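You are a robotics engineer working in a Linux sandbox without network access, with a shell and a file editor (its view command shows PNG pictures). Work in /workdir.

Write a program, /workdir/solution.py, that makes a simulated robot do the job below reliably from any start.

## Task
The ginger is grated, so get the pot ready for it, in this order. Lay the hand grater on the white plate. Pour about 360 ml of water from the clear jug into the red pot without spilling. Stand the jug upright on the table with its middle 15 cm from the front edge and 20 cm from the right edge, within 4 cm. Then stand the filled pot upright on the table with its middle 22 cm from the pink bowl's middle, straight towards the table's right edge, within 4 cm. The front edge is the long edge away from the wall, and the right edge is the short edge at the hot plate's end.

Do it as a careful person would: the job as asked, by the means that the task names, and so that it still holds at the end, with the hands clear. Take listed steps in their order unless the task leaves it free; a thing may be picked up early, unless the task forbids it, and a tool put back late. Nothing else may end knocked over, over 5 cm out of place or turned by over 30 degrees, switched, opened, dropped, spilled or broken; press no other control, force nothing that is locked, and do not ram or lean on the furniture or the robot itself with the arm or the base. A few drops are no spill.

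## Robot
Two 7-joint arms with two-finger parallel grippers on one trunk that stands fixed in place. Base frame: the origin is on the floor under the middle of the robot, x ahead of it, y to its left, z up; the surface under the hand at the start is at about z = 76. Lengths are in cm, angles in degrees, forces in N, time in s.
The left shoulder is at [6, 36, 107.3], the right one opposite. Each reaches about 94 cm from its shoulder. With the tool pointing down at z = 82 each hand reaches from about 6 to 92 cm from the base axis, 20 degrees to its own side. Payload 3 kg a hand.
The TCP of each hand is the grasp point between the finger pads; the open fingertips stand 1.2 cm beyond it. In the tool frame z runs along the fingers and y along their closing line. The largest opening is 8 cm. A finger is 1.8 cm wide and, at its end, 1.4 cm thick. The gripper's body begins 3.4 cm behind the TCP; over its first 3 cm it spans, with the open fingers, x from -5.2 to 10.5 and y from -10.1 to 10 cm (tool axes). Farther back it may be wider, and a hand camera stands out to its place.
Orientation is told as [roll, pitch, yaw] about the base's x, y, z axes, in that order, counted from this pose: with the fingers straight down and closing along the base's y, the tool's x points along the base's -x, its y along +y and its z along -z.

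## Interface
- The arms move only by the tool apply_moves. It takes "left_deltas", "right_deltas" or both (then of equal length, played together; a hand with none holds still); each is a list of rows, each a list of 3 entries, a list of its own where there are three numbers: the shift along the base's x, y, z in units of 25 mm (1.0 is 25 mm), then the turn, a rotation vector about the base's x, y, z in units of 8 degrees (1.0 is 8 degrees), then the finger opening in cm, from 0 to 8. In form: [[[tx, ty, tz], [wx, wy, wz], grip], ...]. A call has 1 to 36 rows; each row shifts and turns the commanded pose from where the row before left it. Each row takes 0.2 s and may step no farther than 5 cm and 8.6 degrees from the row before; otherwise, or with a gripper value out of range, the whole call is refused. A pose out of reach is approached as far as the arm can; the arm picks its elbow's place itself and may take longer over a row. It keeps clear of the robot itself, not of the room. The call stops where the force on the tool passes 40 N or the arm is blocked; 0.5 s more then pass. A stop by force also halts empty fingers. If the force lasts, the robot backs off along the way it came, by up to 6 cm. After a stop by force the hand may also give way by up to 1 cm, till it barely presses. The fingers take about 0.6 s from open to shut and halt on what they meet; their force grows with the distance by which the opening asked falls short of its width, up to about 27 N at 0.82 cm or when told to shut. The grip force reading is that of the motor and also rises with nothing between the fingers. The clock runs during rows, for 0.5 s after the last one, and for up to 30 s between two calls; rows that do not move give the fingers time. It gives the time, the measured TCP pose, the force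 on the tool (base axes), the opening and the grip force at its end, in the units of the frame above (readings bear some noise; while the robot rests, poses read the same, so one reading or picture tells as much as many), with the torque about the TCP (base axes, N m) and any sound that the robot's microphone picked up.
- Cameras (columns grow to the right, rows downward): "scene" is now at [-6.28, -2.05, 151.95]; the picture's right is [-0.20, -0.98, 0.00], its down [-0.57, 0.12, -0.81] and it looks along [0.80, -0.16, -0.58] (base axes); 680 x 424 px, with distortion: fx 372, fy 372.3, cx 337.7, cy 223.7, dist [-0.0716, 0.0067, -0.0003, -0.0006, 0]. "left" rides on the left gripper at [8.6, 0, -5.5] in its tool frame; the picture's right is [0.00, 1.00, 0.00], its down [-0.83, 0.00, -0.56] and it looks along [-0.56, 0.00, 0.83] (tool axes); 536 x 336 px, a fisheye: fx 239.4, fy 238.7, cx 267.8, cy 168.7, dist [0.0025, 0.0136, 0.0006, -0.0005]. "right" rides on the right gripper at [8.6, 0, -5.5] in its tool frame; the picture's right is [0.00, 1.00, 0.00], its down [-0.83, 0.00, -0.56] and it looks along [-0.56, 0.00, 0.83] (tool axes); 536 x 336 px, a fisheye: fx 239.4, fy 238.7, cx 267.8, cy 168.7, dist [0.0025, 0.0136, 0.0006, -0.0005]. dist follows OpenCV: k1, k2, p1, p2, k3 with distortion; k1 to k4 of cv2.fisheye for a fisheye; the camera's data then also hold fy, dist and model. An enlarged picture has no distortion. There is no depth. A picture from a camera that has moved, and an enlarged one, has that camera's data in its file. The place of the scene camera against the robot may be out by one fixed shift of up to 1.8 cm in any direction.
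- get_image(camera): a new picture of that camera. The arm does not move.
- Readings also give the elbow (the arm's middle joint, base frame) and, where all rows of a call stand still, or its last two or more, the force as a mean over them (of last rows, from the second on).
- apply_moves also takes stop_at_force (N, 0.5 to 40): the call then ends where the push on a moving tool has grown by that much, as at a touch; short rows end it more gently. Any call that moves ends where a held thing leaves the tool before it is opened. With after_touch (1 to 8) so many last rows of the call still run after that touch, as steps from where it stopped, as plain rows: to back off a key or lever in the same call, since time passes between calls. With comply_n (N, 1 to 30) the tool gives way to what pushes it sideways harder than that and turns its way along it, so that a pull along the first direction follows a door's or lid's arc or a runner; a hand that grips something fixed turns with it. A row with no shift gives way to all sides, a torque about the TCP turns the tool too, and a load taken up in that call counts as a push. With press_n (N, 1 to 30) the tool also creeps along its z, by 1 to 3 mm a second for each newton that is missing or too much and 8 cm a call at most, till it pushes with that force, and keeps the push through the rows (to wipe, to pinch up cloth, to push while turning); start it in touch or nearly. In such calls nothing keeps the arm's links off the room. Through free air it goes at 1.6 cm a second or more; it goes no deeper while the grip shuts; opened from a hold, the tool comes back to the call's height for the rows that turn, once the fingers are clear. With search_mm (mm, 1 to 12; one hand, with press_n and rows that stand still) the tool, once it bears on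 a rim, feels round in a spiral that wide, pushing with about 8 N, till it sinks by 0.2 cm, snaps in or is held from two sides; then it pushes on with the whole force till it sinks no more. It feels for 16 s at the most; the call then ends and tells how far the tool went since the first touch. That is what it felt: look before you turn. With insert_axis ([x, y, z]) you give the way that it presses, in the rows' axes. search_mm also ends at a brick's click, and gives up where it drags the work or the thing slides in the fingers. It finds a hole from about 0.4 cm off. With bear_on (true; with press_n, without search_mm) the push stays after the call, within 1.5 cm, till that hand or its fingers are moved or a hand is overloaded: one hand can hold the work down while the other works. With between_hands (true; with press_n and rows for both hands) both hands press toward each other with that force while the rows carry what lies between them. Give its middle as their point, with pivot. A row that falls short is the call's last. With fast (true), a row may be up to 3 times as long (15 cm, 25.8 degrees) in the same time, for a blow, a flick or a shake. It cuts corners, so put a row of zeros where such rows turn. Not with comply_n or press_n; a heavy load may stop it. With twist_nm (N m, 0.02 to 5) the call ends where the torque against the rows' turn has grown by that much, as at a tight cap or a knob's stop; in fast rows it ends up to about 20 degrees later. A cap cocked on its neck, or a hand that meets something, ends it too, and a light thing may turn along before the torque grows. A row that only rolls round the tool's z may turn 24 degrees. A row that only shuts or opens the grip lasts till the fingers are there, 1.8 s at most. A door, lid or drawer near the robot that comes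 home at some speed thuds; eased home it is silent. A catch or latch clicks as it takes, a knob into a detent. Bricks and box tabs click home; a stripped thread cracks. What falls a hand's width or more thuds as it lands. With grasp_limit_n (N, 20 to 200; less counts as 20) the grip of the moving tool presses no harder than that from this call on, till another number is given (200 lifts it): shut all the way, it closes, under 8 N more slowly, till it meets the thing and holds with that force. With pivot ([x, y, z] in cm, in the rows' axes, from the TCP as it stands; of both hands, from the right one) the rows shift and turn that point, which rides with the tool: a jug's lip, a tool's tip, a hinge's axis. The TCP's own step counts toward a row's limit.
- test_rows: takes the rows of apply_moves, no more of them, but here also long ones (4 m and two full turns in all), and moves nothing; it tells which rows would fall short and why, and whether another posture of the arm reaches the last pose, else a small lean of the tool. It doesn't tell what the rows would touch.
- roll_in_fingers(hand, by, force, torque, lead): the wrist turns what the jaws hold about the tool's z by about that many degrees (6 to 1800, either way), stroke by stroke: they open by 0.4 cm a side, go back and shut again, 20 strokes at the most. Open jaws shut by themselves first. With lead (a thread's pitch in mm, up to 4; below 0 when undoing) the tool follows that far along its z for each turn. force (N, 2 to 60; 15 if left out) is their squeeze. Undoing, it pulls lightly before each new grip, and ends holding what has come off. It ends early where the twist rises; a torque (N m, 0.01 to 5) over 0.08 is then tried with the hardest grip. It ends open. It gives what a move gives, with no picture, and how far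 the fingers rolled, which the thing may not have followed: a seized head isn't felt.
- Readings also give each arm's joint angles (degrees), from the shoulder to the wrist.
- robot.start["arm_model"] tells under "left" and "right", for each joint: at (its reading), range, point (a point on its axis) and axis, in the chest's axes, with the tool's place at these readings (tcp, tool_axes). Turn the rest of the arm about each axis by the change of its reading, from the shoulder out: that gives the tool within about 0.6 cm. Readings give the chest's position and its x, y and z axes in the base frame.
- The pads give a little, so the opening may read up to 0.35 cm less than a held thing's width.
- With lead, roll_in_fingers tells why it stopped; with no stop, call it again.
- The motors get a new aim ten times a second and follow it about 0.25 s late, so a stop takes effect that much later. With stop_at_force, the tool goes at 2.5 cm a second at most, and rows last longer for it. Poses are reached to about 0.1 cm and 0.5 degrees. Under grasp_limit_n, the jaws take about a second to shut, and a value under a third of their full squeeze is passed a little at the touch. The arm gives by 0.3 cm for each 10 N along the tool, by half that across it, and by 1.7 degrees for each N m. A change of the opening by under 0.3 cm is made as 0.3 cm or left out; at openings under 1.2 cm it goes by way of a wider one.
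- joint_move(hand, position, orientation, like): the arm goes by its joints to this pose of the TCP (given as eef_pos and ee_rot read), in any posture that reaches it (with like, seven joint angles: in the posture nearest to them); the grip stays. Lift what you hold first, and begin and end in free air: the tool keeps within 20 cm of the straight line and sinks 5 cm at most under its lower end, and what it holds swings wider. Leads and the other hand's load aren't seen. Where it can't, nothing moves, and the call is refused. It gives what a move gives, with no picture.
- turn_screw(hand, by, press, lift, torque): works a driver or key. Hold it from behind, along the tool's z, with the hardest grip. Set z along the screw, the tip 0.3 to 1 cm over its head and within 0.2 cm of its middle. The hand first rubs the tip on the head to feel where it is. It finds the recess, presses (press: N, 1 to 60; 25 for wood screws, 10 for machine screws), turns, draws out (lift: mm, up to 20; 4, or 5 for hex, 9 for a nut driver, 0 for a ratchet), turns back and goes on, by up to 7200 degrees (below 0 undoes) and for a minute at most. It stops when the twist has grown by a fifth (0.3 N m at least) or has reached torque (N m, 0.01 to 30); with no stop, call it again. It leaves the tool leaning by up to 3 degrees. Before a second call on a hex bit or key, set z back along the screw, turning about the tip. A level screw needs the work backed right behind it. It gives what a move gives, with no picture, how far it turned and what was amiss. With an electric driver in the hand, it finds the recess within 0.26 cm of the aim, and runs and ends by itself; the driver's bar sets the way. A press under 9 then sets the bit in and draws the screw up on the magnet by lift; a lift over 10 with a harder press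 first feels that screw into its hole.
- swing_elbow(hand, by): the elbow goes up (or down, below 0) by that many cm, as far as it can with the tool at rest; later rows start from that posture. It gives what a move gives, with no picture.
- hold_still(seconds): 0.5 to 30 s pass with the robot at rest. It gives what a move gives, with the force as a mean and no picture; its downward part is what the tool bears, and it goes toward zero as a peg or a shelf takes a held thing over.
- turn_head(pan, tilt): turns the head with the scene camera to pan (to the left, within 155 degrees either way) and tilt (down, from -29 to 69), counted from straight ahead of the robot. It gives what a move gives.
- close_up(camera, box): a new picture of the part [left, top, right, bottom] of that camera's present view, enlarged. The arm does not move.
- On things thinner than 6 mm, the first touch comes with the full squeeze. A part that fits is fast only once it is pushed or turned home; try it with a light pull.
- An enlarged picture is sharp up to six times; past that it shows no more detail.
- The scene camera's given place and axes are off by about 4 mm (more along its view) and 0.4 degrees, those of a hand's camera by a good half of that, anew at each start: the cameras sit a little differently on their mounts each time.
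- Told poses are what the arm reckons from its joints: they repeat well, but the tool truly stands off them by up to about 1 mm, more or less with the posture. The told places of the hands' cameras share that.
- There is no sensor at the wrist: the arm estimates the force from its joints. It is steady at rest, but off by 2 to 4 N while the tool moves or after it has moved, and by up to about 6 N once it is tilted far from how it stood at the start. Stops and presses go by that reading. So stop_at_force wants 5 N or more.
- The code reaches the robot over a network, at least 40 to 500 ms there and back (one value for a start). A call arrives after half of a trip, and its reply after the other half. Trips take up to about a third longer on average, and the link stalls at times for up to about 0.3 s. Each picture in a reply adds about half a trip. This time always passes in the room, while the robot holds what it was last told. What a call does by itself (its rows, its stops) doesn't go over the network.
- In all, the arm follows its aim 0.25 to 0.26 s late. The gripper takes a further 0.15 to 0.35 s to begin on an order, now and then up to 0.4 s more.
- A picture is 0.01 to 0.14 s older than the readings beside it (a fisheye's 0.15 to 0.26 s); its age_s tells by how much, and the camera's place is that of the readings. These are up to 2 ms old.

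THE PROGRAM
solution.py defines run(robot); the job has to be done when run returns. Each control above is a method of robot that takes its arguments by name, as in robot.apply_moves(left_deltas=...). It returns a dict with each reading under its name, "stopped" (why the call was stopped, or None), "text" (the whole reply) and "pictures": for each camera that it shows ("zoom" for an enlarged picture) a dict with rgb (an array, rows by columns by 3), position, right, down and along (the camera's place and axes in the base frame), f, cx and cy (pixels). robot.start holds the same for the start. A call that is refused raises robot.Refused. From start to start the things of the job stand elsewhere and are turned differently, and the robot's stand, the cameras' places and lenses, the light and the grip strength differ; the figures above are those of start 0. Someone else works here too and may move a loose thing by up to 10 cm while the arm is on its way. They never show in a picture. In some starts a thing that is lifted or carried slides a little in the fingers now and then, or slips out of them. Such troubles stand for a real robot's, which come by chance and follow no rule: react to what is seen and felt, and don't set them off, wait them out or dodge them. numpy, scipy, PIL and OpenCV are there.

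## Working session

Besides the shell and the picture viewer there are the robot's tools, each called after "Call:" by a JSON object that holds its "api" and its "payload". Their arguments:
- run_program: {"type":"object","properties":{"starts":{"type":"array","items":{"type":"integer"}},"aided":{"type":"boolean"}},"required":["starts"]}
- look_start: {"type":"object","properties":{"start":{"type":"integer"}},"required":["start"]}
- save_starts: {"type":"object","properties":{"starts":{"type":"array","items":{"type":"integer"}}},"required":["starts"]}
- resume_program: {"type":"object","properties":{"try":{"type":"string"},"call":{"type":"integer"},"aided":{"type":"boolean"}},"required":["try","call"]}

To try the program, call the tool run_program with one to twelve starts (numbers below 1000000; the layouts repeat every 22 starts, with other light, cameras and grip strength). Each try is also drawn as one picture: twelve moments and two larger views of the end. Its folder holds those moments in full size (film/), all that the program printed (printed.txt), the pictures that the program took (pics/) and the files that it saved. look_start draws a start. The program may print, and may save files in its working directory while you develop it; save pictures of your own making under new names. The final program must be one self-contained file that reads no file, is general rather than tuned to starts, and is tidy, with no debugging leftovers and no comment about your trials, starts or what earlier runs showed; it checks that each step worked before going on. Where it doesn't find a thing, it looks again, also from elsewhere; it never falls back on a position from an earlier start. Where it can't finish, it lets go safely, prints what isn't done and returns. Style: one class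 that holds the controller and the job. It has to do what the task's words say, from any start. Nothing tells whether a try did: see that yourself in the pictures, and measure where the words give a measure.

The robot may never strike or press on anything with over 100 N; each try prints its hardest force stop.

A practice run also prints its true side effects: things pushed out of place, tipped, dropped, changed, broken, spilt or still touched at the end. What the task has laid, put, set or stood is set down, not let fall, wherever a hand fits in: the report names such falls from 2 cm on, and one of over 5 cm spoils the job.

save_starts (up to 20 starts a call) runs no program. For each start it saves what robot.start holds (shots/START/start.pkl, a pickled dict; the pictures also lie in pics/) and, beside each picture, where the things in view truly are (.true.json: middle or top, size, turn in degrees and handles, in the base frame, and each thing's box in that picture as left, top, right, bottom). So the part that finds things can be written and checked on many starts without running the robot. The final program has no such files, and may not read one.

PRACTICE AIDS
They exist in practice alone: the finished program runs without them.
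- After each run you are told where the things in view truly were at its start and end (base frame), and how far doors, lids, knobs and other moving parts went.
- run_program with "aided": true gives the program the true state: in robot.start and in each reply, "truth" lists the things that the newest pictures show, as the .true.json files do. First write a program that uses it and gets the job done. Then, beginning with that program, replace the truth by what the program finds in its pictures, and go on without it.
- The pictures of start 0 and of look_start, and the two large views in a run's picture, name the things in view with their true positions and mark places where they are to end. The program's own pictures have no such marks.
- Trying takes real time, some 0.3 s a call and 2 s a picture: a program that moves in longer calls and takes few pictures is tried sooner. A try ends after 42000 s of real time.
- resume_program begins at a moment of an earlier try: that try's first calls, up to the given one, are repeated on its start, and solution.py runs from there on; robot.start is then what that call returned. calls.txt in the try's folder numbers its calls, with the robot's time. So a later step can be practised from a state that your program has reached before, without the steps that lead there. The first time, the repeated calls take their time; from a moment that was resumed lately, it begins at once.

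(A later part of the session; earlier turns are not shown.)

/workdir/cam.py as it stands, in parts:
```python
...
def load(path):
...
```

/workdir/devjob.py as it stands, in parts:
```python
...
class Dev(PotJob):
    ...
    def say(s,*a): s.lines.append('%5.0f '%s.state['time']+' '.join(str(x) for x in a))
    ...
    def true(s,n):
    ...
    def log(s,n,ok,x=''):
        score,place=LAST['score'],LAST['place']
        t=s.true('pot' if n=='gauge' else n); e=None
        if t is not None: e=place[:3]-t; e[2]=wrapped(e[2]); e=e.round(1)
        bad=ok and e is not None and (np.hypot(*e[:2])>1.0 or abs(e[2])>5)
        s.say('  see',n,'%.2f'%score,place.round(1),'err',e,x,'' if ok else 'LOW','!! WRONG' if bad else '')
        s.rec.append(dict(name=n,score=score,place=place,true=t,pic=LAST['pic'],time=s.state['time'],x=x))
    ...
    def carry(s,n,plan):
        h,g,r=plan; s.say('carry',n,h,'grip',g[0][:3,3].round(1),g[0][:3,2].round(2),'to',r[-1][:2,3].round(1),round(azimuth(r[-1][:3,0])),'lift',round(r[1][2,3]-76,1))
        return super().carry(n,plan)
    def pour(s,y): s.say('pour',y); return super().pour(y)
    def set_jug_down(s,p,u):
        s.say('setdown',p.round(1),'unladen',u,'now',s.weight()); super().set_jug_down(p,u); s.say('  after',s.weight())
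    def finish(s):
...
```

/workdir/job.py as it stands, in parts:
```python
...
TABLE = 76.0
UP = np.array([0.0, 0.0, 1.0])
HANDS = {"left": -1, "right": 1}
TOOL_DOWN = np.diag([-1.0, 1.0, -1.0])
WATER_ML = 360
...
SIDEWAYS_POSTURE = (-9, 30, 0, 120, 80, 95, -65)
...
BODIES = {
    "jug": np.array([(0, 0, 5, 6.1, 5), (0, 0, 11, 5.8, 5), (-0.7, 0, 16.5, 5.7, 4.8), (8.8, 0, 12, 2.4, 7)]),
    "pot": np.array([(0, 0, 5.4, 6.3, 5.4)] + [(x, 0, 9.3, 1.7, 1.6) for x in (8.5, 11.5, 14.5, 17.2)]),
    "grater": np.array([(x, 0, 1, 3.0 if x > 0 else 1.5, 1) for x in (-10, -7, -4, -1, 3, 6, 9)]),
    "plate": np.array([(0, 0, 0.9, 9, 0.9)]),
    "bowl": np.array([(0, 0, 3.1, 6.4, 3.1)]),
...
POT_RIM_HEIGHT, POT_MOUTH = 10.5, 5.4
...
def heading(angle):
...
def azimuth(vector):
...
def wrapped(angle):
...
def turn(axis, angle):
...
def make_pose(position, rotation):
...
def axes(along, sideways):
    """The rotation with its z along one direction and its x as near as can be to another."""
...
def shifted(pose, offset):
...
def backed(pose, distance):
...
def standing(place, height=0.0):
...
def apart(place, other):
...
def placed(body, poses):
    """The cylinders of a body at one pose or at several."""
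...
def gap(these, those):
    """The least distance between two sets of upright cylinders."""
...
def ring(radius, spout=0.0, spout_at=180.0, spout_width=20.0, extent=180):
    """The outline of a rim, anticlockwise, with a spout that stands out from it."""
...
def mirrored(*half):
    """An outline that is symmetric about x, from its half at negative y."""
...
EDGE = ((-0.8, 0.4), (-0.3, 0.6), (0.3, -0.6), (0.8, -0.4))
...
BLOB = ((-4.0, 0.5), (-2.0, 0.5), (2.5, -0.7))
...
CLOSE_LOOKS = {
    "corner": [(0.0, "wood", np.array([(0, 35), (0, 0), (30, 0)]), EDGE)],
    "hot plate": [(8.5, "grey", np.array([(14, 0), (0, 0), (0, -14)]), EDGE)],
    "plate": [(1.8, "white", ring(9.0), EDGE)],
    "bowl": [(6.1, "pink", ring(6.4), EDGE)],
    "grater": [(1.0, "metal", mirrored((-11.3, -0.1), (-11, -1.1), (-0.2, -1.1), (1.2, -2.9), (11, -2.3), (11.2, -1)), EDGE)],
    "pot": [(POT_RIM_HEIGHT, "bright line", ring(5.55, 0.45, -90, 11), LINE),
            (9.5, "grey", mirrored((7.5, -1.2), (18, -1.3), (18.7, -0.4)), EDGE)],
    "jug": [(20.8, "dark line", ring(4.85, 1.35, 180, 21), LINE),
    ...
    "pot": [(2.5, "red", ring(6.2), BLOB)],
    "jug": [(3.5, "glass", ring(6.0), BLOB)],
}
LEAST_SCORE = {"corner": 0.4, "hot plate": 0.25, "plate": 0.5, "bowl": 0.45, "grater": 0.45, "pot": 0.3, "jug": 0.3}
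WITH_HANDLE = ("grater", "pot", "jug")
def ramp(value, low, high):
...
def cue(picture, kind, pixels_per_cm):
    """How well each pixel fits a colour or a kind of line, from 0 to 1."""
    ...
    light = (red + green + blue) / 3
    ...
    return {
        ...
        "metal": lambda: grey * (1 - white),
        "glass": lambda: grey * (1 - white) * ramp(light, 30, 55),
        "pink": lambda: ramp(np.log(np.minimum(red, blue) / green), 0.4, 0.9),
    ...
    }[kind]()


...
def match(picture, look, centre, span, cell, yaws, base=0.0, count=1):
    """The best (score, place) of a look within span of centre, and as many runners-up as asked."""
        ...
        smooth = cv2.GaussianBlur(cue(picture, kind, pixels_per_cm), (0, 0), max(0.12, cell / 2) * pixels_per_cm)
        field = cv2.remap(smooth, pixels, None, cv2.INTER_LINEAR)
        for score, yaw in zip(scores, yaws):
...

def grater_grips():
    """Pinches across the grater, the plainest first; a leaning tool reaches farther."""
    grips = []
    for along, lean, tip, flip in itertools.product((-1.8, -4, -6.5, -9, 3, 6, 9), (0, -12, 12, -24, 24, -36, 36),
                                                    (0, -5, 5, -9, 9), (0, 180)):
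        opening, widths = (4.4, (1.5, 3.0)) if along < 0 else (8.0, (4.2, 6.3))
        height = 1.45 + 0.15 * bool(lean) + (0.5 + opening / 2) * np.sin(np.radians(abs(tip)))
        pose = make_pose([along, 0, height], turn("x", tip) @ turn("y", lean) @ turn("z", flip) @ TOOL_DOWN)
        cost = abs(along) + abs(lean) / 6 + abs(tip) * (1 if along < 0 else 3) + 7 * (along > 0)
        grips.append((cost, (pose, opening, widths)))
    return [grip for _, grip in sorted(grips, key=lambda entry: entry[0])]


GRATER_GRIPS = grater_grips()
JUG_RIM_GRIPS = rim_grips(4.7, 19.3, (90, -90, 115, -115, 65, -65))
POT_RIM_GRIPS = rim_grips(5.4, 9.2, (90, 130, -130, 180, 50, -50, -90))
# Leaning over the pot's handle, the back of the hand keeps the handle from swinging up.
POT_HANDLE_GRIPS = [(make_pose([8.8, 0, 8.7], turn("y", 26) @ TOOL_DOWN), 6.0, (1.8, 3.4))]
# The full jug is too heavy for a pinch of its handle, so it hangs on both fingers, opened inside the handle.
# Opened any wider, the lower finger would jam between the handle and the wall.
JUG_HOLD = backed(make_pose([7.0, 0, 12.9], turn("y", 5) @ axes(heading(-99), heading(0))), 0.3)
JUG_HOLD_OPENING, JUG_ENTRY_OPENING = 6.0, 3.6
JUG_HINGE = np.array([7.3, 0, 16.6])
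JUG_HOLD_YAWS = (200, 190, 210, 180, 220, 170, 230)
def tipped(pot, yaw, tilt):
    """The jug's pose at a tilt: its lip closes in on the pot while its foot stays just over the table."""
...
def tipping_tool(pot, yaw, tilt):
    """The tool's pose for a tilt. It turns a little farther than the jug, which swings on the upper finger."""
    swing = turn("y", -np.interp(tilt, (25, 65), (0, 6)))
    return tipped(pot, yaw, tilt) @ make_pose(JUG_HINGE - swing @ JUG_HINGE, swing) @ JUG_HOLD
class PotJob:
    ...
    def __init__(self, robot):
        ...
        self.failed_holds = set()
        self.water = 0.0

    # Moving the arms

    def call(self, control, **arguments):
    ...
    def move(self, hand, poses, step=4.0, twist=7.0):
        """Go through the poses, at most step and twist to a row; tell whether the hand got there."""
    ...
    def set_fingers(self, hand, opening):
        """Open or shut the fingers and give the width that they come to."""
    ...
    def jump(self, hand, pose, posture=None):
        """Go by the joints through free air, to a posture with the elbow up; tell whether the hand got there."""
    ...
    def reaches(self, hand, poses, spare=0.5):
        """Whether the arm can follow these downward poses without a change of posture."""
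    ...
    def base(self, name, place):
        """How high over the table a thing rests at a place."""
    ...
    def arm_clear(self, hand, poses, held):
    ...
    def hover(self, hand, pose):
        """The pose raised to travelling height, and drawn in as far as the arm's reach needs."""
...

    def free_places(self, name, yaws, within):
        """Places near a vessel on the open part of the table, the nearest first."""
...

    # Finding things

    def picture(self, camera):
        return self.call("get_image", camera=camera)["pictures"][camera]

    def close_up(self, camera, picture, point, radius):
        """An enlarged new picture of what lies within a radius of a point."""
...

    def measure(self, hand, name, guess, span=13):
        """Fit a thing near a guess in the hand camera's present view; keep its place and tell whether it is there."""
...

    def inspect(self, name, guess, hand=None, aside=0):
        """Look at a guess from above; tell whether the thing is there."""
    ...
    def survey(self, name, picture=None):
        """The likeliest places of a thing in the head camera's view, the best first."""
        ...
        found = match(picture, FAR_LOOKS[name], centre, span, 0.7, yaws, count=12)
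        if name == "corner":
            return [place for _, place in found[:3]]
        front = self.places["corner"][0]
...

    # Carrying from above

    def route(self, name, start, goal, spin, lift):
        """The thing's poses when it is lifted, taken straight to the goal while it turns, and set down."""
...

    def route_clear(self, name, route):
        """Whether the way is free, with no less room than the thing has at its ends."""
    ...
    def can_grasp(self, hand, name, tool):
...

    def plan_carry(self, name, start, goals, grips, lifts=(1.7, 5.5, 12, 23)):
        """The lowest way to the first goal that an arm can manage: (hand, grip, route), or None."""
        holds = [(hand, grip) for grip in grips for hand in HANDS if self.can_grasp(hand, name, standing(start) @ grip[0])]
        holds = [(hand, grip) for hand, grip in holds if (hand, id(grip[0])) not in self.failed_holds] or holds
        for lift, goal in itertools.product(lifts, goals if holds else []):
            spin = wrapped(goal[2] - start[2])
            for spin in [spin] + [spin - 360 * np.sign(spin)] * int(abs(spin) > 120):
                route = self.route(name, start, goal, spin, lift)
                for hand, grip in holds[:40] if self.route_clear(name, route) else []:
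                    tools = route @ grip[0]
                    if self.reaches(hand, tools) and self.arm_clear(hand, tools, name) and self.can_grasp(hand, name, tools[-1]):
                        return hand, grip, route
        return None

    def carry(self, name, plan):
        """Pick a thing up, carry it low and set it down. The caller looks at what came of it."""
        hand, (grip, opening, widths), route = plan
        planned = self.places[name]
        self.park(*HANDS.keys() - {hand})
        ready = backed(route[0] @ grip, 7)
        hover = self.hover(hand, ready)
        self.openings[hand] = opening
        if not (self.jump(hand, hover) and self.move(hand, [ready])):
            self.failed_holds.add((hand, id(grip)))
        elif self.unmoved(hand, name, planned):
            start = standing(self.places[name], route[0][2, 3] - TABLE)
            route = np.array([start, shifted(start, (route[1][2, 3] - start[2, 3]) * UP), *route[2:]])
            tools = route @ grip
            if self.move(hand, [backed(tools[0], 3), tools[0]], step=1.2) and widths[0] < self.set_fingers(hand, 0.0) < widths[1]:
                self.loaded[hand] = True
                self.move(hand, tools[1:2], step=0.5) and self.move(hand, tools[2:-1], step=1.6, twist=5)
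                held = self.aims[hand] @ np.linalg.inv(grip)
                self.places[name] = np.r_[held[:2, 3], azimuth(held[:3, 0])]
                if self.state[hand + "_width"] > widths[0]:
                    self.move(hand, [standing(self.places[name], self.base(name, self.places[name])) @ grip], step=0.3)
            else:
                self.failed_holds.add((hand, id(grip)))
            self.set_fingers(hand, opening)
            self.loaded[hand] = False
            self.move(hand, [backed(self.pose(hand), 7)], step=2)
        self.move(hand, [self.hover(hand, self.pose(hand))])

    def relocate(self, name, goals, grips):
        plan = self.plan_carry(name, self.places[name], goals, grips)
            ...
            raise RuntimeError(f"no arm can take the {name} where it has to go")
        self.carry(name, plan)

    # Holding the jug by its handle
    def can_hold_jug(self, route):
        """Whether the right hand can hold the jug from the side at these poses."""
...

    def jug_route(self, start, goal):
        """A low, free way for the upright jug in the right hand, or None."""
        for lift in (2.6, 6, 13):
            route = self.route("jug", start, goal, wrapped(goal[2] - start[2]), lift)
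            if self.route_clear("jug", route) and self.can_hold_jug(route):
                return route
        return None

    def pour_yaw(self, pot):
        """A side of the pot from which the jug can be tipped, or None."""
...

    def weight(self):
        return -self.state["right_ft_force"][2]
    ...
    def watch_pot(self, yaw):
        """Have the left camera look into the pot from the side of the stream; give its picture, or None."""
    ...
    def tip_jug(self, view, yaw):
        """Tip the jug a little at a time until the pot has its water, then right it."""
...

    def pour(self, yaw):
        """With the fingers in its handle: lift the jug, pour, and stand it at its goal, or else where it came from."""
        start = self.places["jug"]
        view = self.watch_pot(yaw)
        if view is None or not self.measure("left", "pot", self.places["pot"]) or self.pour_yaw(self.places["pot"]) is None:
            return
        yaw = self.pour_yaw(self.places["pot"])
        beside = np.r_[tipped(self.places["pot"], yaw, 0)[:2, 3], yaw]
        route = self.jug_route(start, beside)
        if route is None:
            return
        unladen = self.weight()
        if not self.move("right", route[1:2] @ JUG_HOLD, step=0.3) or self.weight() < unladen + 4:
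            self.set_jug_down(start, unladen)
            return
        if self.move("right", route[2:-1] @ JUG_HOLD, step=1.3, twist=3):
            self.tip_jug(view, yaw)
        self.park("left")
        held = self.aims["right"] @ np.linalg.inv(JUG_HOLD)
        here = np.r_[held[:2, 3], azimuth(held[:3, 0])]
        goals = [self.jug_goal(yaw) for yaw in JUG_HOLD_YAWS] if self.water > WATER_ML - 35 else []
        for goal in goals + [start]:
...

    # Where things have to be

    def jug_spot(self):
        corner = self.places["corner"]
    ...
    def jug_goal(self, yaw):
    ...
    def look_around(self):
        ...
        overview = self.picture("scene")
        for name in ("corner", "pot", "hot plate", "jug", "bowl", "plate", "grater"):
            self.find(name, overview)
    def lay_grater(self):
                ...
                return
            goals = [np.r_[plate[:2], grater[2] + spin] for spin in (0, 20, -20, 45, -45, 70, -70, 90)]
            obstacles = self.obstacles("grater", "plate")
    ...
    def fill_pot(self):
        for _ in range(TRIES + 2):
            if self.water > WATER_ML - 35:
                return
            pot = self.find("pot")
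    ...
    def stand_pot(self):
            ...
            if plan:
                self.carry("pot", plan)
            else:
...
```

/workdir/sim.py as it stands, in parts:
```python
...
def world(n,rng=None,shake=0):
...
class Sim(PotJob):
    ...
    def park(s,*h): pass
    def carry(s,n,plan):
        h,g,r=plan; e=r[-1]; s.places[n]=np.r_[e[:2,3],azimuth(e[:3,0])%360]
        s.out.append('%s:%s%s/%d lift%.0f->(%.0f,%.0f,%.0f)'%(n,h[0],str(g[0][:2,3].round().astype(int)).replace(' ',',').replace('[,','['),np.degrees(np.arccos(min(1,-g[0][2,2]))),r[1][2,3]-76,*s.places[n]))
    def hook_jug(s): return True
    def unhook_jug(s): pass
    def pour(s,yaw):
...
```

```bash
cd /workdir && cp job.py job_026.py && cat > edit.py <<'E'
class Ed:
    def __init__(s,f='job.py'): s.f=f; s.s=open(f).read()
    def rep(s,a,b):
        assert s.s.count(a)==1,(s.s.count(a),a); s.s=s.s.replace(a,b)
    def between(s,a,b,new):
        i=s.s.index(a); j=s.s.index(b,i); s.s=s.s[:i]+new+s.s[j:]
    def save(s): open(s.f,'w').write(s.s)
E
python - <<'E'
from edit import Ed
e=Ed()
e.rep('''            (9.5, "grey", mirrored((7.5, -1.2)''','''            (POT_RIM_HEIGHT, "grey", ring(5.65, 0.45, -90, 11), EDGE),
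            (9.5, "metal", mirrored((7.5, -1.2)''')
e.rep('"pot": 0.3, "jug": 0.3}','"pot": 0.38, "jug": 0.3}')
e.rep('''    "jug": [(3.5, "glass", ring(6.0), BLOB)],''','''    "jug": [(3.5, "glass", ring(6.0), BLOB)],''')
e.rep('''        "glass": lambda: grey * (1 - white) * ramp(light, 30, 55),''','''        "glass": lambda: grey * ramp(light, 30, 55),''')
e.rep("field = cv2.remap(smooth, pixels, None, cv2.INTER_LINEAR)","field = cv2.remap(smooth, pixels, None, cv2.INTER_LINEAR, borderMode=cv2.BORDER_REPLICATE)")
e.between("def grater_grips","GRATER_GRIPS = ",'''def grater_grips():
    """Pinches across the grater, the plainest first. A tool that leans reaches farther, and so does one set askew."""
    grips = []
    for along, lean, tip, skew, flip in itertools.product((-1.8, -4, -6.5, -9, 3, 6, 9), (0, -12, 12, -24, 24, -36, 36),
                                                          (0, -5, 5, -9, 9), (0, -18, 18), (0, 180)):
        if skew and (tip or along > 0):
            continue
        opening, widths = (5.4 if skew else 4.4, (1.5, 3.5)) if along < 0 else (8.0, (4.2, 6.3))
        height = 1.45 + 0.15 * bool(lean) + (0.5 + opening / 2) * np.sin(np.radians(abs(tip)))
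        pose = make_pose([along, 0, height], turn("zyxz", (flip, lean, tip, skew)[:1][0]) if False else
                         turn("z", skew) @ turn("x", tip) @ turn("y", lean) @ turn("z", flip) @ TOOL_DOWN)
        cost = abs(along) + abs(lean) / 6 + abs(tip) * (1 if along < 0 else 3) + abs(skew) / 3 + 7 * (along > 0)
        grips.append((cost, (pose, opening, widths)))
    return [grip for _, grip in sorted(grips, key=lambda entry: entry[0])]


'''.replace('''turn("zyxz", (flip, lean, tip, skew)[:1][0]) if False else
                         ''','\n                         ').replace(", \n",",\n"))
e.between("JUG_HOLD = backed","JUG_HINGE",'''# The fingers go in a little deeper than they stay, for the handle slides down to their tips.
JUG_HOLD = backed(make_pose([7.0, 0, 12.8], turn("y", 5) @ axes(heading(-99), heading(0))), 1.3)
JUG_ENTRY = shifted(backed(JUG_HOLD, -1.0), (0.3, 0, 0))
JUG_HOLD_OPENING, JUG_ENTRY_OPENING = 6.0, 3.6
''')
e.rep("np.interp(tilt, (25, 65), (0, 6))","np.interp(tilt, (20, 45), (0, 7))")
e.rep('''        self.water = 0.0

''','''        self.water = 0.0
        self.unladen = 0.0

''')
e.between("    def free_places(","    # Finding things",'''    def in_the_open(self, place):
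        """Whether a place is on the part of the table where nothing stands but the things of the job."""
        (front, right), back, left = self.places["corner"][:2], self.places["hot plate"][0], self.places["bowl"][1]
        return front + 10 < place[0] < back - 10 and right + 24 < place[1] < left - 10

    def free_places(self, name, yaws, within):
        """Places with room for a thing near where it is, the nearest first."""
        here = self.places[name]
        shifts = np.arange(-within, within + 1, 4.0)
        places = [np.array([here[0] + dx, here[1] + dy, yaw]) for dx in shifts for dy in shifts for yaw in yaws]
        places.sort(key=lambda place: apart(place, here) + abs(wrapped(place[2] - yaws[0])) / 10)
        obstacles = self.obstacles(name)
        return [place for place in places if (apart(place, here) < 1 or self.in_the_open(place))
                and gap(placed(BODIES[name], standing(place)), obstacles) > 2]

''')
e.between("    def picture(","    def close_up(",'''    def picture(self, camera):
        return self.call("get_image", camera=camera)["pictures"][camera]

''')
e.between("    def measure(","    def inspect(",'''    def fit(self, picture, name, guess, span, cell=0.25):
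        """The best (score, place) of a thing within span of a guess; with no span, of the guess itself."""
        look = CLOSE_LOOKS[name]
        yaws = np.arange(0, 360, 4.0) if name in WITH_HANDLE else np.arange(-4, 5.0) if name == "corner" else np.zeros(1)
        place = match(picture, look, guess, span, cell, yaws, self.base(name, guess))[0][1] if span else guess
        yaws = place[2] + np.arange(-4, 4.1, 0.5) if len(yaws) > 1 else yaws
        return match(picture, look, place, 0.6, 0.06, yaws, self.base(name, place))[0]

    def measure(self, hand, name, guess):
        """Look for a thing near a guess in a hand camera's present view; keep its place and tell whether it is there."""
        picture = self.picture(hand)
        score, place = self.fit(picture, name, guess, 13)
        if name == "jug":
            score, place = self.fit(self.close_up(hand, picture, np.r_[place[:2], TABLE + 17], 13), name, place, 1.5, 0.15)
        found = score > LEAST_SCORE[name] and self.plausible(name, place)
        if found:
            self.places[name] = place
        return found

    def plausible(self, name, place):
        """Whether a place is on the table, before the things at its back, and not taken by another thing."""
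        if name == "corner":
            return True
        ahead, leftward = place[:2] - self.places["corner"][:2]
        others = self.places.keys() - {name, "corner", "hot plate", {"grater": "plate", "plate": "grater"}.get(name)}
        return 0 < ahead < 66 and 0 < leftward < 130 and all(apart(place, self.places[other]) > 6 for other in others)

    def unmoved(self, hand, name):
        """Look again from the last stop before a grasp: no other place may fit much better than the known one."""
        self.call("hold_still", seconds=0.5)
        picture, place = self.picture(hand), self.places[name]
        return self.fit(picture, name, place, 0)[0] > max(0.15, 0.78 * self.fit(picture, name, place, 11)[0])

''')
e.between("        if name == \"corner\":\n            return [place for _, place in found[:3]]","    # Carrying from above",'''        return [place for _, place in found if self.plausible(name, place)][:3]

    def find(self, name, overview=None):
        """Measure a thing where it was last seen, else where the head sees it, else from all over the table."""
        def looks():
            if name in self.places:
                yield self.places[name], None, 0
            yield from ((guess, None, 0) for guess in self.survey(name, overview))
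            yield from ((guess, hand, 10) for guess in self.survey(name) for hand in HANDS)
            if name != "corner":
                for ahead, leftward in itertools.product((14, 34, 54), range(20, 121, 20)):
                    yield self.places["corner"] + (ahead, leftward, 0), "left" if leftward > 40 else "right", 0

        if not any(self.inspect(name, *look) for look in looks()):
            raise RuntimeError(f"the {name} is not to be found")
        return self.places[name]

''')
e.between("    def route(self","    def route_clear(",'''    def route(self, name, start, goal, spin, lift, bend=0):
        """A thing's poses when it is lifted, taken to the goal in a line or a bow while it turns, and set down."""
        change = np.r_[goal[:2] - start[:2], spin]
        bow = bend * heading(azimuth(change) + 90)
        shares = np.linspace(0, 1, 2 + int(max((apart(start, goal) + abs(bend)) / 3, abs(spin) / 10)))
        height = lift + max(self.base(name, start), self.base(name, goal))
        return np.array([standing(start, self.base(name, start))]
                        + [standing(start + share * change + np.sin(np.pi * share) * bow, height) for share in shares]
                        + [standing(goal, self.base(name, goal))])

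    def routes(self, name, start, goal, lift):
        """The free ways to a goal at one height, the most direct first."""
        spin = wrapped(goal[2] - start[2])
        for spin, bend in itertools.product([spin] + [spin - 360 * np.sign(spin)] * int(abs(spin) > 120), (0, 8, -8, 16, -16)):
            route = self.route(name, start, goal, spin, lift, bend)
            if (not bend or self.in_the_open(route[len(route) // 2, :2, 3])) and self.route_clear(name, route):
                yield route

''')
e.between("    def plan_carry(","    def relocate(",'''    def plan_carry(self, name, start, goals, grips, lifts=(1.7, 5.5, 12, 23)):
        """The lowest way to the first goal that an arm can manage: (hand, grip, route), or None."""
        holds = [(hand, grip) for grip in grips for hand in HANDS if self.can_grasp(hand, name, standing(start) @ grip[0])]
        holds = [(hand, grip) for hand, grip in holds if (hand, id(grip)) not in self.failed_holds] or holds
        for lift, few, goal in itertools.product(lifts, (12, 150), goals if holds else []):
            fitting = [(hand, grip) for hand, grip in holds[:few] if (few == 12 or len(holds) > 12)
                       and self.can_grasp(hand, name, standing(goal, self.base(name, goal)) @ grip[0])]
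            for route in self.routes(name, start, goal, lift) if fitting else []:
                for hand, grip in fitting:
                    if self.reaches(hand, route @ grip[0]) and self.arm_clear(hand, route @ grip[0], name):
                        return hand, grip, route
        return None

    def carry(self, name, hand, grip, route):
        """Pick a thing up, carry it low and set it down. The caller looks at what came of it."""
        on_thing, opening, (thinnest, thickest) = grip
        tools = route @ on_thing
        ready = backed(tools[0], 7)
        self.park(*HANDS.keys() - {hand})
        self.openings[hand] = opening
        if not (self.jump(hand, self.hover(hand, ready)) and self.move(hand, [ready], step=3)):
            self.failed_holds.add((hand, id(grip)))
        elif self.unmoved(hand, name):
            if self.move(hand, [backed(tools[0], 3), tools[0]], step=1.2) and thinnest < self.set_fingers(hand, 0.0) < thickest:
                self.loaded[hand] = True
                if self.move(hand, tools[1:2], step=0.5) and self.state[hand + "_width"] > thinnest:
                    self.move(hand, tools[2:-1], step=1.6, twist=5)
                place = self.places[name] = self.held_place(hand, on_thing)
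                if self.state[hand + "_width"] > thinnest:
                    self.move(hand, [standing(place, self.base(name, place)) @ on_thing], step=0.3)
            else:
                self.failed_holds.add((hand, id(grip)))
            self.set_fingers(hand, opening)
            self.loaded[hand] = False
            self.move(hand, [backed(self.pose(hand), 7)], step=2)
        self.move(hand, [self.hover(hand, self.pose(hand))])

    def held_place(self, hand, on_thing):
        """The place of the thing in a hand."""
        thing = self.aims[hand] @ np.linalg.inv(on_thing)
        return np.r_[thing[:2, 3], azimuth(thing[:3, 0])]

''')
e.rep("        self.carry(name, plan)\n","        self.carry(name, *plan)\n")
e.rep('self.carry("pot", plan)','self.carry("pot", *plan)')
e.between("    def jug_route(","    def pour_yaw(",'''    def jug_route(self, start, goal):
        """A low, free way for the upright jug in the right hand, or None."""
        return next((route for lift in (2.6, 6, 13) for route in self.routes("jug", start, goal, lift)
                     if self.can_hold_jug(route)), None)

''')
e.between("    def hook_jug(","    def unhook_jug(",'''    def jug_within(self, distance):
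        """Measure the jug anew with the left camera; tell whether it is within a distance of where it was."""
        before = self.places["jug"]
        return (self.measure("left", "jug", before) and apart(self.places["jug"], before) < distance
                and abs(wrapped(self.places["jug"][2] - before[2])) < 8)

    def hook_jug(self):
        """Open the right hand's fingers in the jug's handle while the left camera watches; tell whether they are in."""
        tool = standing(self.places["jug"]) @ JUG_ENTRY
        if not self.jump("right", shifted(backed(tool, 16), 22 * UP), SIDEWAYS_POSTURE):
            return False
        self.openings["right"] = JUG_ENTRY_OPENING
        if self.move("right", [shifted(backed(tool, 12), 6 * UP), backed(tool, 7)], step=3) and self.jug_within(1.5):
            tool = standing(self.places["jug"]) @ JUG_ENTRY
            if self.move("right", [backed(tool, 5), tool], step=1) and self.jug_within(0.6):
                self.unladen = self.weight()
                self.loaded["right"] = self.set_fingers("right", JUG_HOLD_OPENING) > JUG_HOLD_OPENING - 0.5
        if not self.loaded["right"]:
            self.unhook_jug()
        return self.loaded["right"]

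    def set_jug_down(self):
        """Lower the jug nearly to the table, then let it down the rest of the way by closing the fingers."""
        place = self.places["jug"] = self.held_place("right", JUG_HOLD)
        for height in (0.7, -0.3, -1.2):
            self.move("right", [standing(place, height) @ JUG_HOLD], step=0.3)
            laden = self.weight()
            openings = np.interp(range(1, 9), (0, 6), (self.openings["right"], JUG_ENTRY_OPENING))
            self.call("apply_moves", right_deltas=[[[0, 0, 0], [0, 0, 0], float(opening)] for opening in openings])
            self.openings["right"] = JUG_ENTRY_OPENING
            if self.weight() < max(laden - 3, self.unladen + 4):
                return
        raise RuntimeError("the jug stays on the fingers")

''')
e.between("    def pour(self","    # Where things have to be",'''    def pour(self, yaw):
        """With the fingers in its handle: lift the jug, pour, and stand it at its goal, or else where it came from."""
        start = self.held_place("right", JUG_HOLD)
        view = self.watch_pot(yaw)
        if view is None or not self.measure("left", "pot", self.places["pot"]) or not self.can_pour(self.places["pot"], yaw):
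            return
        route = self.jug_route(start, np.r_[tipped(self.places["pot"], yaw, 0)[:2, 3], yaw])
        if route is None:
            return
        if (self.move("right", route[1:2] @ JUG_HOLD, step=0.3) and self.weight() > self.unladen + 4
                and self.move("right", route[2:-1] @ JUG_HOLD, step=1.3, twist=3)):
            self.tip_jug(view, yaw)
            self.park("left")
            goals = [self.jug_goal(yaw) for yaw in JUG_HOLD_YAWS if self.filled()] + [start]
            routes = (self.jug_route(self.held_place("right", JUG_HOLD), goal) for goal in goals)
            route = next((route for route in routes if route is not None), None)
            if route is not None:
                self.move("right", route[1:-1] @ JUG_HOLD, step=1.3, twist=3)
        self.set_jug_down()

''')
e.between("    def pour_yaw(","    def weight(",'''    def can_pour(self, pot, yaw):
        """Whether there is room to tip the jug into the pot from one side."""
        obstacles = np.r_[self.obstacles("jug", "pot"), placed(BODIES["pot"][2:], standing(pot))]
        poses = np.array([tipped(pot, yaw, tilt) for tilt in range(0, 100, 15)])
        return gap(placed(BODIES["jug"], poses), obstacles) > 1.5 and self.can_hold_jug(poses)

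    def pour_yaw(self, pot):
        """A side from which to pour even if the pot stands a little off, or None."""
        return next((yaw for yaw in JUG_HOLD_YAWS
                     if all(self.can_pour(pot + 0.6 * heading(angle), yaw) for angle in (0, 90, 180, 270))), None)

''')
e.rep('''    def jug_spot(self):''','''    def filled(self):
        return self.water > WATER_ML - 35

    def jug_spot(self):''')
e.rep("if self.water > WATER_ML - 35:\n                return","if self.filled():\n                return")
e.rep('("corner", "pot", "hot plate", "jug", "bowl", "plate", "grater")','("corner", "pot", "hot plate", "bowl", "plate", "grater", "jug")')
e.rep("for spin in (0, 20, -20, 45, -45, 70, -70, 90)]","for spin in (0, 20, -20, 45, -45, 70, -70, 90, 135, -135, 180)]")
e.rep("POT_HANDLE_GRIPS = [(make_pose([8.8, 0, 8.7], turn(\"y\", 26) @ TOOL_DOWN), 6.0, (1.8, 3.4))]","POT_HANDLE_GRIPS = [(make_pose([8.8, 0, 8.7], turn(\"y\", 26) @ TOOL_DOWN), 6.0, (1.8, 3.4))]")
e.save()
s=open('sim.py').read().replace("def carry(s,n,plan):\n        h,g,r=plan; e","def carry(s,n,h,g,r):\n        e"); open('sim.py','w').write(s)
s=open('devjob.py').read()
s=s.replace("def carry(s,n,plan):\n        h,g,r=plan; s.say","def carry(s,n,h,g,r):\n        s.say").replace("super().carry(n,plan)","super().carry(n,h,g,r)")
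s=s.replace("""    def set_jug_down(s,p,u):
        s.say('setdown',p.round(1),'unladen',u,'now',s.weight()); super().set_jug_down(p,u)""","""    def fit(s,*a,**k):
        r=super().fit(*a,**k); s.fits=getattr(s,'fits',[])[-1:]+[round(r[0],2)]; return r
    def unmoved(s,h,n):
        ok=super().unmoved(h,n); t=s.true(n); s.say('  unmoved',n,ok,s.fits,'true shift',None if t is None else round(apart(t,s.places[n]),1),'' if ok else '!!'); return ok
    def set_jug_down(s):
        s.say('setdown','unladen',s.unladen,'now',s.weight()); super().set_jug_down()""").replace("abs(e[2])>5)","abs(e[2])>5) and n!='hot plate'")
open('devjob.py','w').write(s)
E
sed -n '/^def grater_grips/,/^GRATER_GRIPS/p' job.py; python sim.py | cut -c1-250; cat > ev5.py <<'E'
import pickle,glob,json,numpy as np,job
from job import *
from sim import *
from PIL import Image
bad=0
for n,pic in pickle.load(open('over.pkl','rb')):
    W=world(n); s=Sim({}); out=[]
    for name in ("corner", "pot", "hot plate", "bowl", "plate", "grater", "jug"):
        g=s.survey(name,pic); d=[apart(x,W[name]) for x in g]; k=[i for i,x in enumerate(d) if x<9]
        if not k or k[0]: out.append((name,k[:1],np.round(d).tolist()))
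        s.places[name]=W[name]
    if out: print(n,out)
# near checks on raw pictures
for d in sorted(glob.glob('runs/026*')):
    r=pickle.load(open(d+'/rec.pkl','rb')); n=int(d.split('start')[1]); seen=set()
    raws=[(json.load(open(f)),f) for f in glob.glob(d+'/pics/*t.json') if 'true' not in f]
    for x in r:
        lim={'jug':112,'pot':104,'grater':97}.get(x['name'])
        if lim and x['pic']['position'][2]<lim and x['true'] is not None:
            key=tuple(np.round(np.array(x['pic']['position'])/2))
            if key in seen: continue
            seen.add(key)
            j,f=min(raws,key=lambda q:np.linalg.norm(np.array(q[0]['position'])-x['pic']['position'])); pic=dict(j,rgb=np.array(Image.open(f[:-5]+'.png').convert('RGB')))
            s=Sim(world(n)); t=x['true']; nm=x['name']; best=s.fit(pic,nm,t,11)[0]
            print(n,nm,'%.2f'%best,'true %.2f'%(s.fit(pic,nm,t,0)[0]/best),'moved3 %.2f'%(max(s.fit(pic,nm,t+3*heading(a),0)[0] for a in range(0,360,60))/best),end=' | ')
E
python ev5.py
```

```text
def grater_grips():
    """Pinches across the grater, the plainest first. A tool that leans reaches farther, and so does one set askew."""
    grips = []
    for along, lean, tip, skew, flip in itertools.product((-1.8, -4, -6.5, -9, 3, 6, 9), (0, -12, 12, -24, 24, -36, 36),
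                                                          (0, -5, 5, -9, 9), (0, -18, 18), (0, 180)):
        if skew and (tip or along > 0):
            continue
        opening, widths = (5.4 if skew else 4.4, (1.5, 3.5)) if along < 0 else (8.0, (4.2, 6.3))
        height = 1.45 + 0.15 * bool(lean) + (0.5 + opening / 2) * np.sin(np.radians(abs(tip)))
        pose = make_pose([along, 0, height],
                         turn("z", skew) @ turn("x", tip) @ turn("y", lean) @ turn("z", flip) @ TOOL_DOWN)
        cost = abs(along) + abs(lean) / 6 + abs(tip) * (1 if along < 0 else 3) + abs(skew) / 3 + 7 * (along > 0)
        grips.append((cost, (pose, opening, widths)))
    return [grip for _, grip in sorted(grips, key=lambda entry: entry[0])]


GRATER_GRIPS = grater_grips()
0 1s grater:l[-2,,0]/24 lift4->(66,23,5) jug:l[0,5]/0 lift2->(57,-10,200) pour180 lift3,3 pot:r[3,-4]/0 lift2->(81,-11,170) pot:l[9,0]/25 lift2->(95,8,180)
1 1s grater:l[9,0]/36 lift4->(56,34,133) pour200 lift3,3 pot:r[0,5]/0 lift2->(74,-6,170) pot:l[9,0]/25 lift2->(91,3,180)
2 0s grater:l[-2,,0]/23 lift4->(30,23,187) jug:r[0,5]/0 lift2->(40,-9,215) pour210 lift3,3 pot:l[9,0]/25 lift2->(70,23,180)
3 1s grater:l[-2,,0]/0 lift4->(50,33,104) jug:r[0,5]/0 lift2->(49,-1,200) pour200 lift3,3 pot:l[0,5]/0 lift2->(72,3,170) pot:l[9,0]/25 lift2->(96,7,180)
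4 0s grater:l[-2,,0]/12 lift4->(59,21,147) pour190 lift3,3 pot:r[3,-4]/0 lift2->(78,-2,170) pot:l[9,0]/25 lift2->(90,24,180)
5 1s grater:l[-2,,0]/0 lift4->(46,22,98) jug:l[0,5]/0 lift2->(45,-8,200) pot:r[0,5]/0 lift2->(72,-5,100) pour200 lift3,3 pot:r[0,5]/0 lift2->(72,-5,170) pot:l[9,0]/25 lift2->(90,8,180)
6 1s grater:l[-2,,0]/0 lift4->(47,34,340) jug:r[0,5]/0 lift2->(47,-10,200) pour200 lift3,3 pot:l[0,5]/0 lift2->(68,4,170) pot:l[9,0]/25 lift2->(78,20,180)
7 1s grater:l[-2,,0]/12 lift4->(60,35,173) pour190 lift3,3 FAIL no arm can take the pot where it has to go
8 1s grater:l[-2,,0]/0 lift4->(56,32,45) jug:l[0,5]/0 lift2->(52,-14,200) pour200 lift3,3 pot:r[0,5]/0 lift2->(72,-14,170) pot:l[9,0]/25 lift2->(86,6,180)
9 1s FAIL no arm can take the grater where it has to go jug:l[0,5]/0 lift2->(54,-14,200) pour190 lift3,3 pot:r[0,5]/0 lift2->(77,-15,170) pot:l[9,0]/25 lift2->(91,8,180)
10 0s grater:l[-4,,0]/23 lift4->(59,23,285) pour200 lift3,3 pot:l[-3,-4]/0 lift2->(72,1,170) pot:l[9,0]/25 lift2->(78,24,180)
11 1s grater:l[-2,,0]/0 lift4->(44,16,94) jug:l[0,5]/0 lift2->(39,-15,215) pour200 lift3,3 pot:r[0,5]/0 lift2->(67,-10,170) pot:l[9,0]/25 lift2->(88,-4,190)
12 1s FAIL no arm can take the grater where it has to go jug:r[0,5]/0 lift2->(58,-20,200) pour200 lift3,3 pot:r[0,5]/0 lift2->(69,-4,170) pot:l[9,0]/25 lift2->(93,19,180)
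13 1s grater:l[-2,,0]/0 lift4->(53,34,110) jug:r[0,5]/0 lift2->(55,-2,200) pour200 lift3,3 pot:l[-3,-4]/0 lift2->(72,1,170) pot:l[9,0]/25 lift2->(96,7,180)
14 1s grater:l[-2,,0]/0 lift4->(53,26,84) jug:l[0,5]/0 lift2->(43,1,200) pour200 lift3,3 pot:r[0,5]/0 lift2->(63,-1,170) pot:l[9,0]/25 lift2->(90,0,180)
15 0s grater:l[6,0]/23 lift4->(58,16,132) pour190 lift3,3 pot:r[-3,,4]/0 lift2->(77,-14,170) pot:l[9,0]/25 lift2->(85,14,180)
16 1s grater:l[-2,,0]/12 lift4->(52,16,329) jug:r[0,5]/0 lift2->(49,-18,200) pour190 lift3,3 pot:l[3,-4]/0 lift2->(79,1,170) pot:l[9,0]/25 lift2->(96,17,180)
17 1s grater:l[-2,,0]/12 lift4->(39,34,214) jug:l[0,5]/0 lift2->(30,-26,215) NOROUTE NOROUTE NOROUTE NOROUTE NOROUTE NOROUTE NOROUTE FAIL the pot has only about 0 ml
18 1s grater:l[-2,,0]/0 lift4->(52,36,344) jug:l[0,5]/0 lift2->(46,-20,200) pour200 lift3,3 pot:r[0,5]/0 lift2->(72,-11,145) pot:l[9,0]/25 lift2->(85,13,180)
19 1s grater:l[-2,,0]/12 lift4->(56,16,334) jug:l[0,5]/0 lift2->(57,-11,200) pour190 lift3,3 pot:r[3,4]/0 lift2->(77,-13,170) pot:l[9,0]/25 lift2->(96,13,180)
20 1s grater:l[-2,,0]/12 lift4->(62,36,121) jug:l[0,5]/0 lift2->(53,0,200) pour190 lift3,3 pot:l[0,5]/0 lift2->(77,15,170) pot:l[9,0]/25 lift2->(92,43,180)
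21 1s grater:l[-2,,0]/0 lift4->(51,31,11) jug:l[0,5]/0 lift2->(49,-9,200) pour190 lift3,3 pot:r[0,5]/0 lift2->(79,-18,170) pot:l[9,0]/25 lift2->(90,11,180)
17 [('jug', [1], [95.0, 2.0, 76.0])]
0 grater 0.85 true 1.00 moved3 0.66 | 0 jug 0.37 true 1.00 moved3 0.50 | 0 pot 0.36 true 0.88 moved3 0.62 | 0 pot 0.54 true 1.00 moved3 0.54 | 1 grater 0.69 true 1.00 moved3 0.40 | 1 pot 0.53 true 1.00 moved3 0.42 | 10 grater 0.57 true 1.00 moved3 0.78 | 10 pot 0.46 true 1.02 moved3 0.42 | 10 pot 0.40 true 1.00 moved3 0.47 | 10 pot 0.31 true 1.03 moved3 0.42 | 10 pot 0.47 true 0.84 moved3 0.25 | 11 grater 0.74 true 1.00 moved3 0.47 | 11 jug 0.34 true 1.00 moved3 0.40 | 11 pot 0.30 true 0.93 moved3 0.56 | 11 pot 0.35 true 0.97 moved3 0.46 | 13 grater 0.72 true 1.00 moved3 0.82 | 13 jug 0.28 true 0.98 moved3 0.53 | 16 grater 0.72 true 1.00 moved3 0.44 | 16 jug 0.31 true 0.99 moved3 0.38 | 16 pot 0.48 true 1.00 moved3 0.46 | 16 pot 0.46 true 1.00 moved3 0.62 | 4 grater 0.71 true 1.00 moved3 0.65 | 4 pot 0.51 true 1.00 moved3 0.40 | 4 pot 0.42 true 1.00 moved3 0.78 | 5 grater 0.70 true 1.00 moved3 0.54 | 5 jug 0.29 true 1.00 moved3 0.44 | 5 pot 0.47 true 0.84 moved3 0.30 | 5 pot 0.47 true 0.81 moved3 0.24 | 7 grater 0.81 true 1.00 moved3 0.71 | 7 pot 0.53 true 1.01 moved3 0.39 | 7 pot 0.54 true 1.00 moved3 0.54 | 
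```

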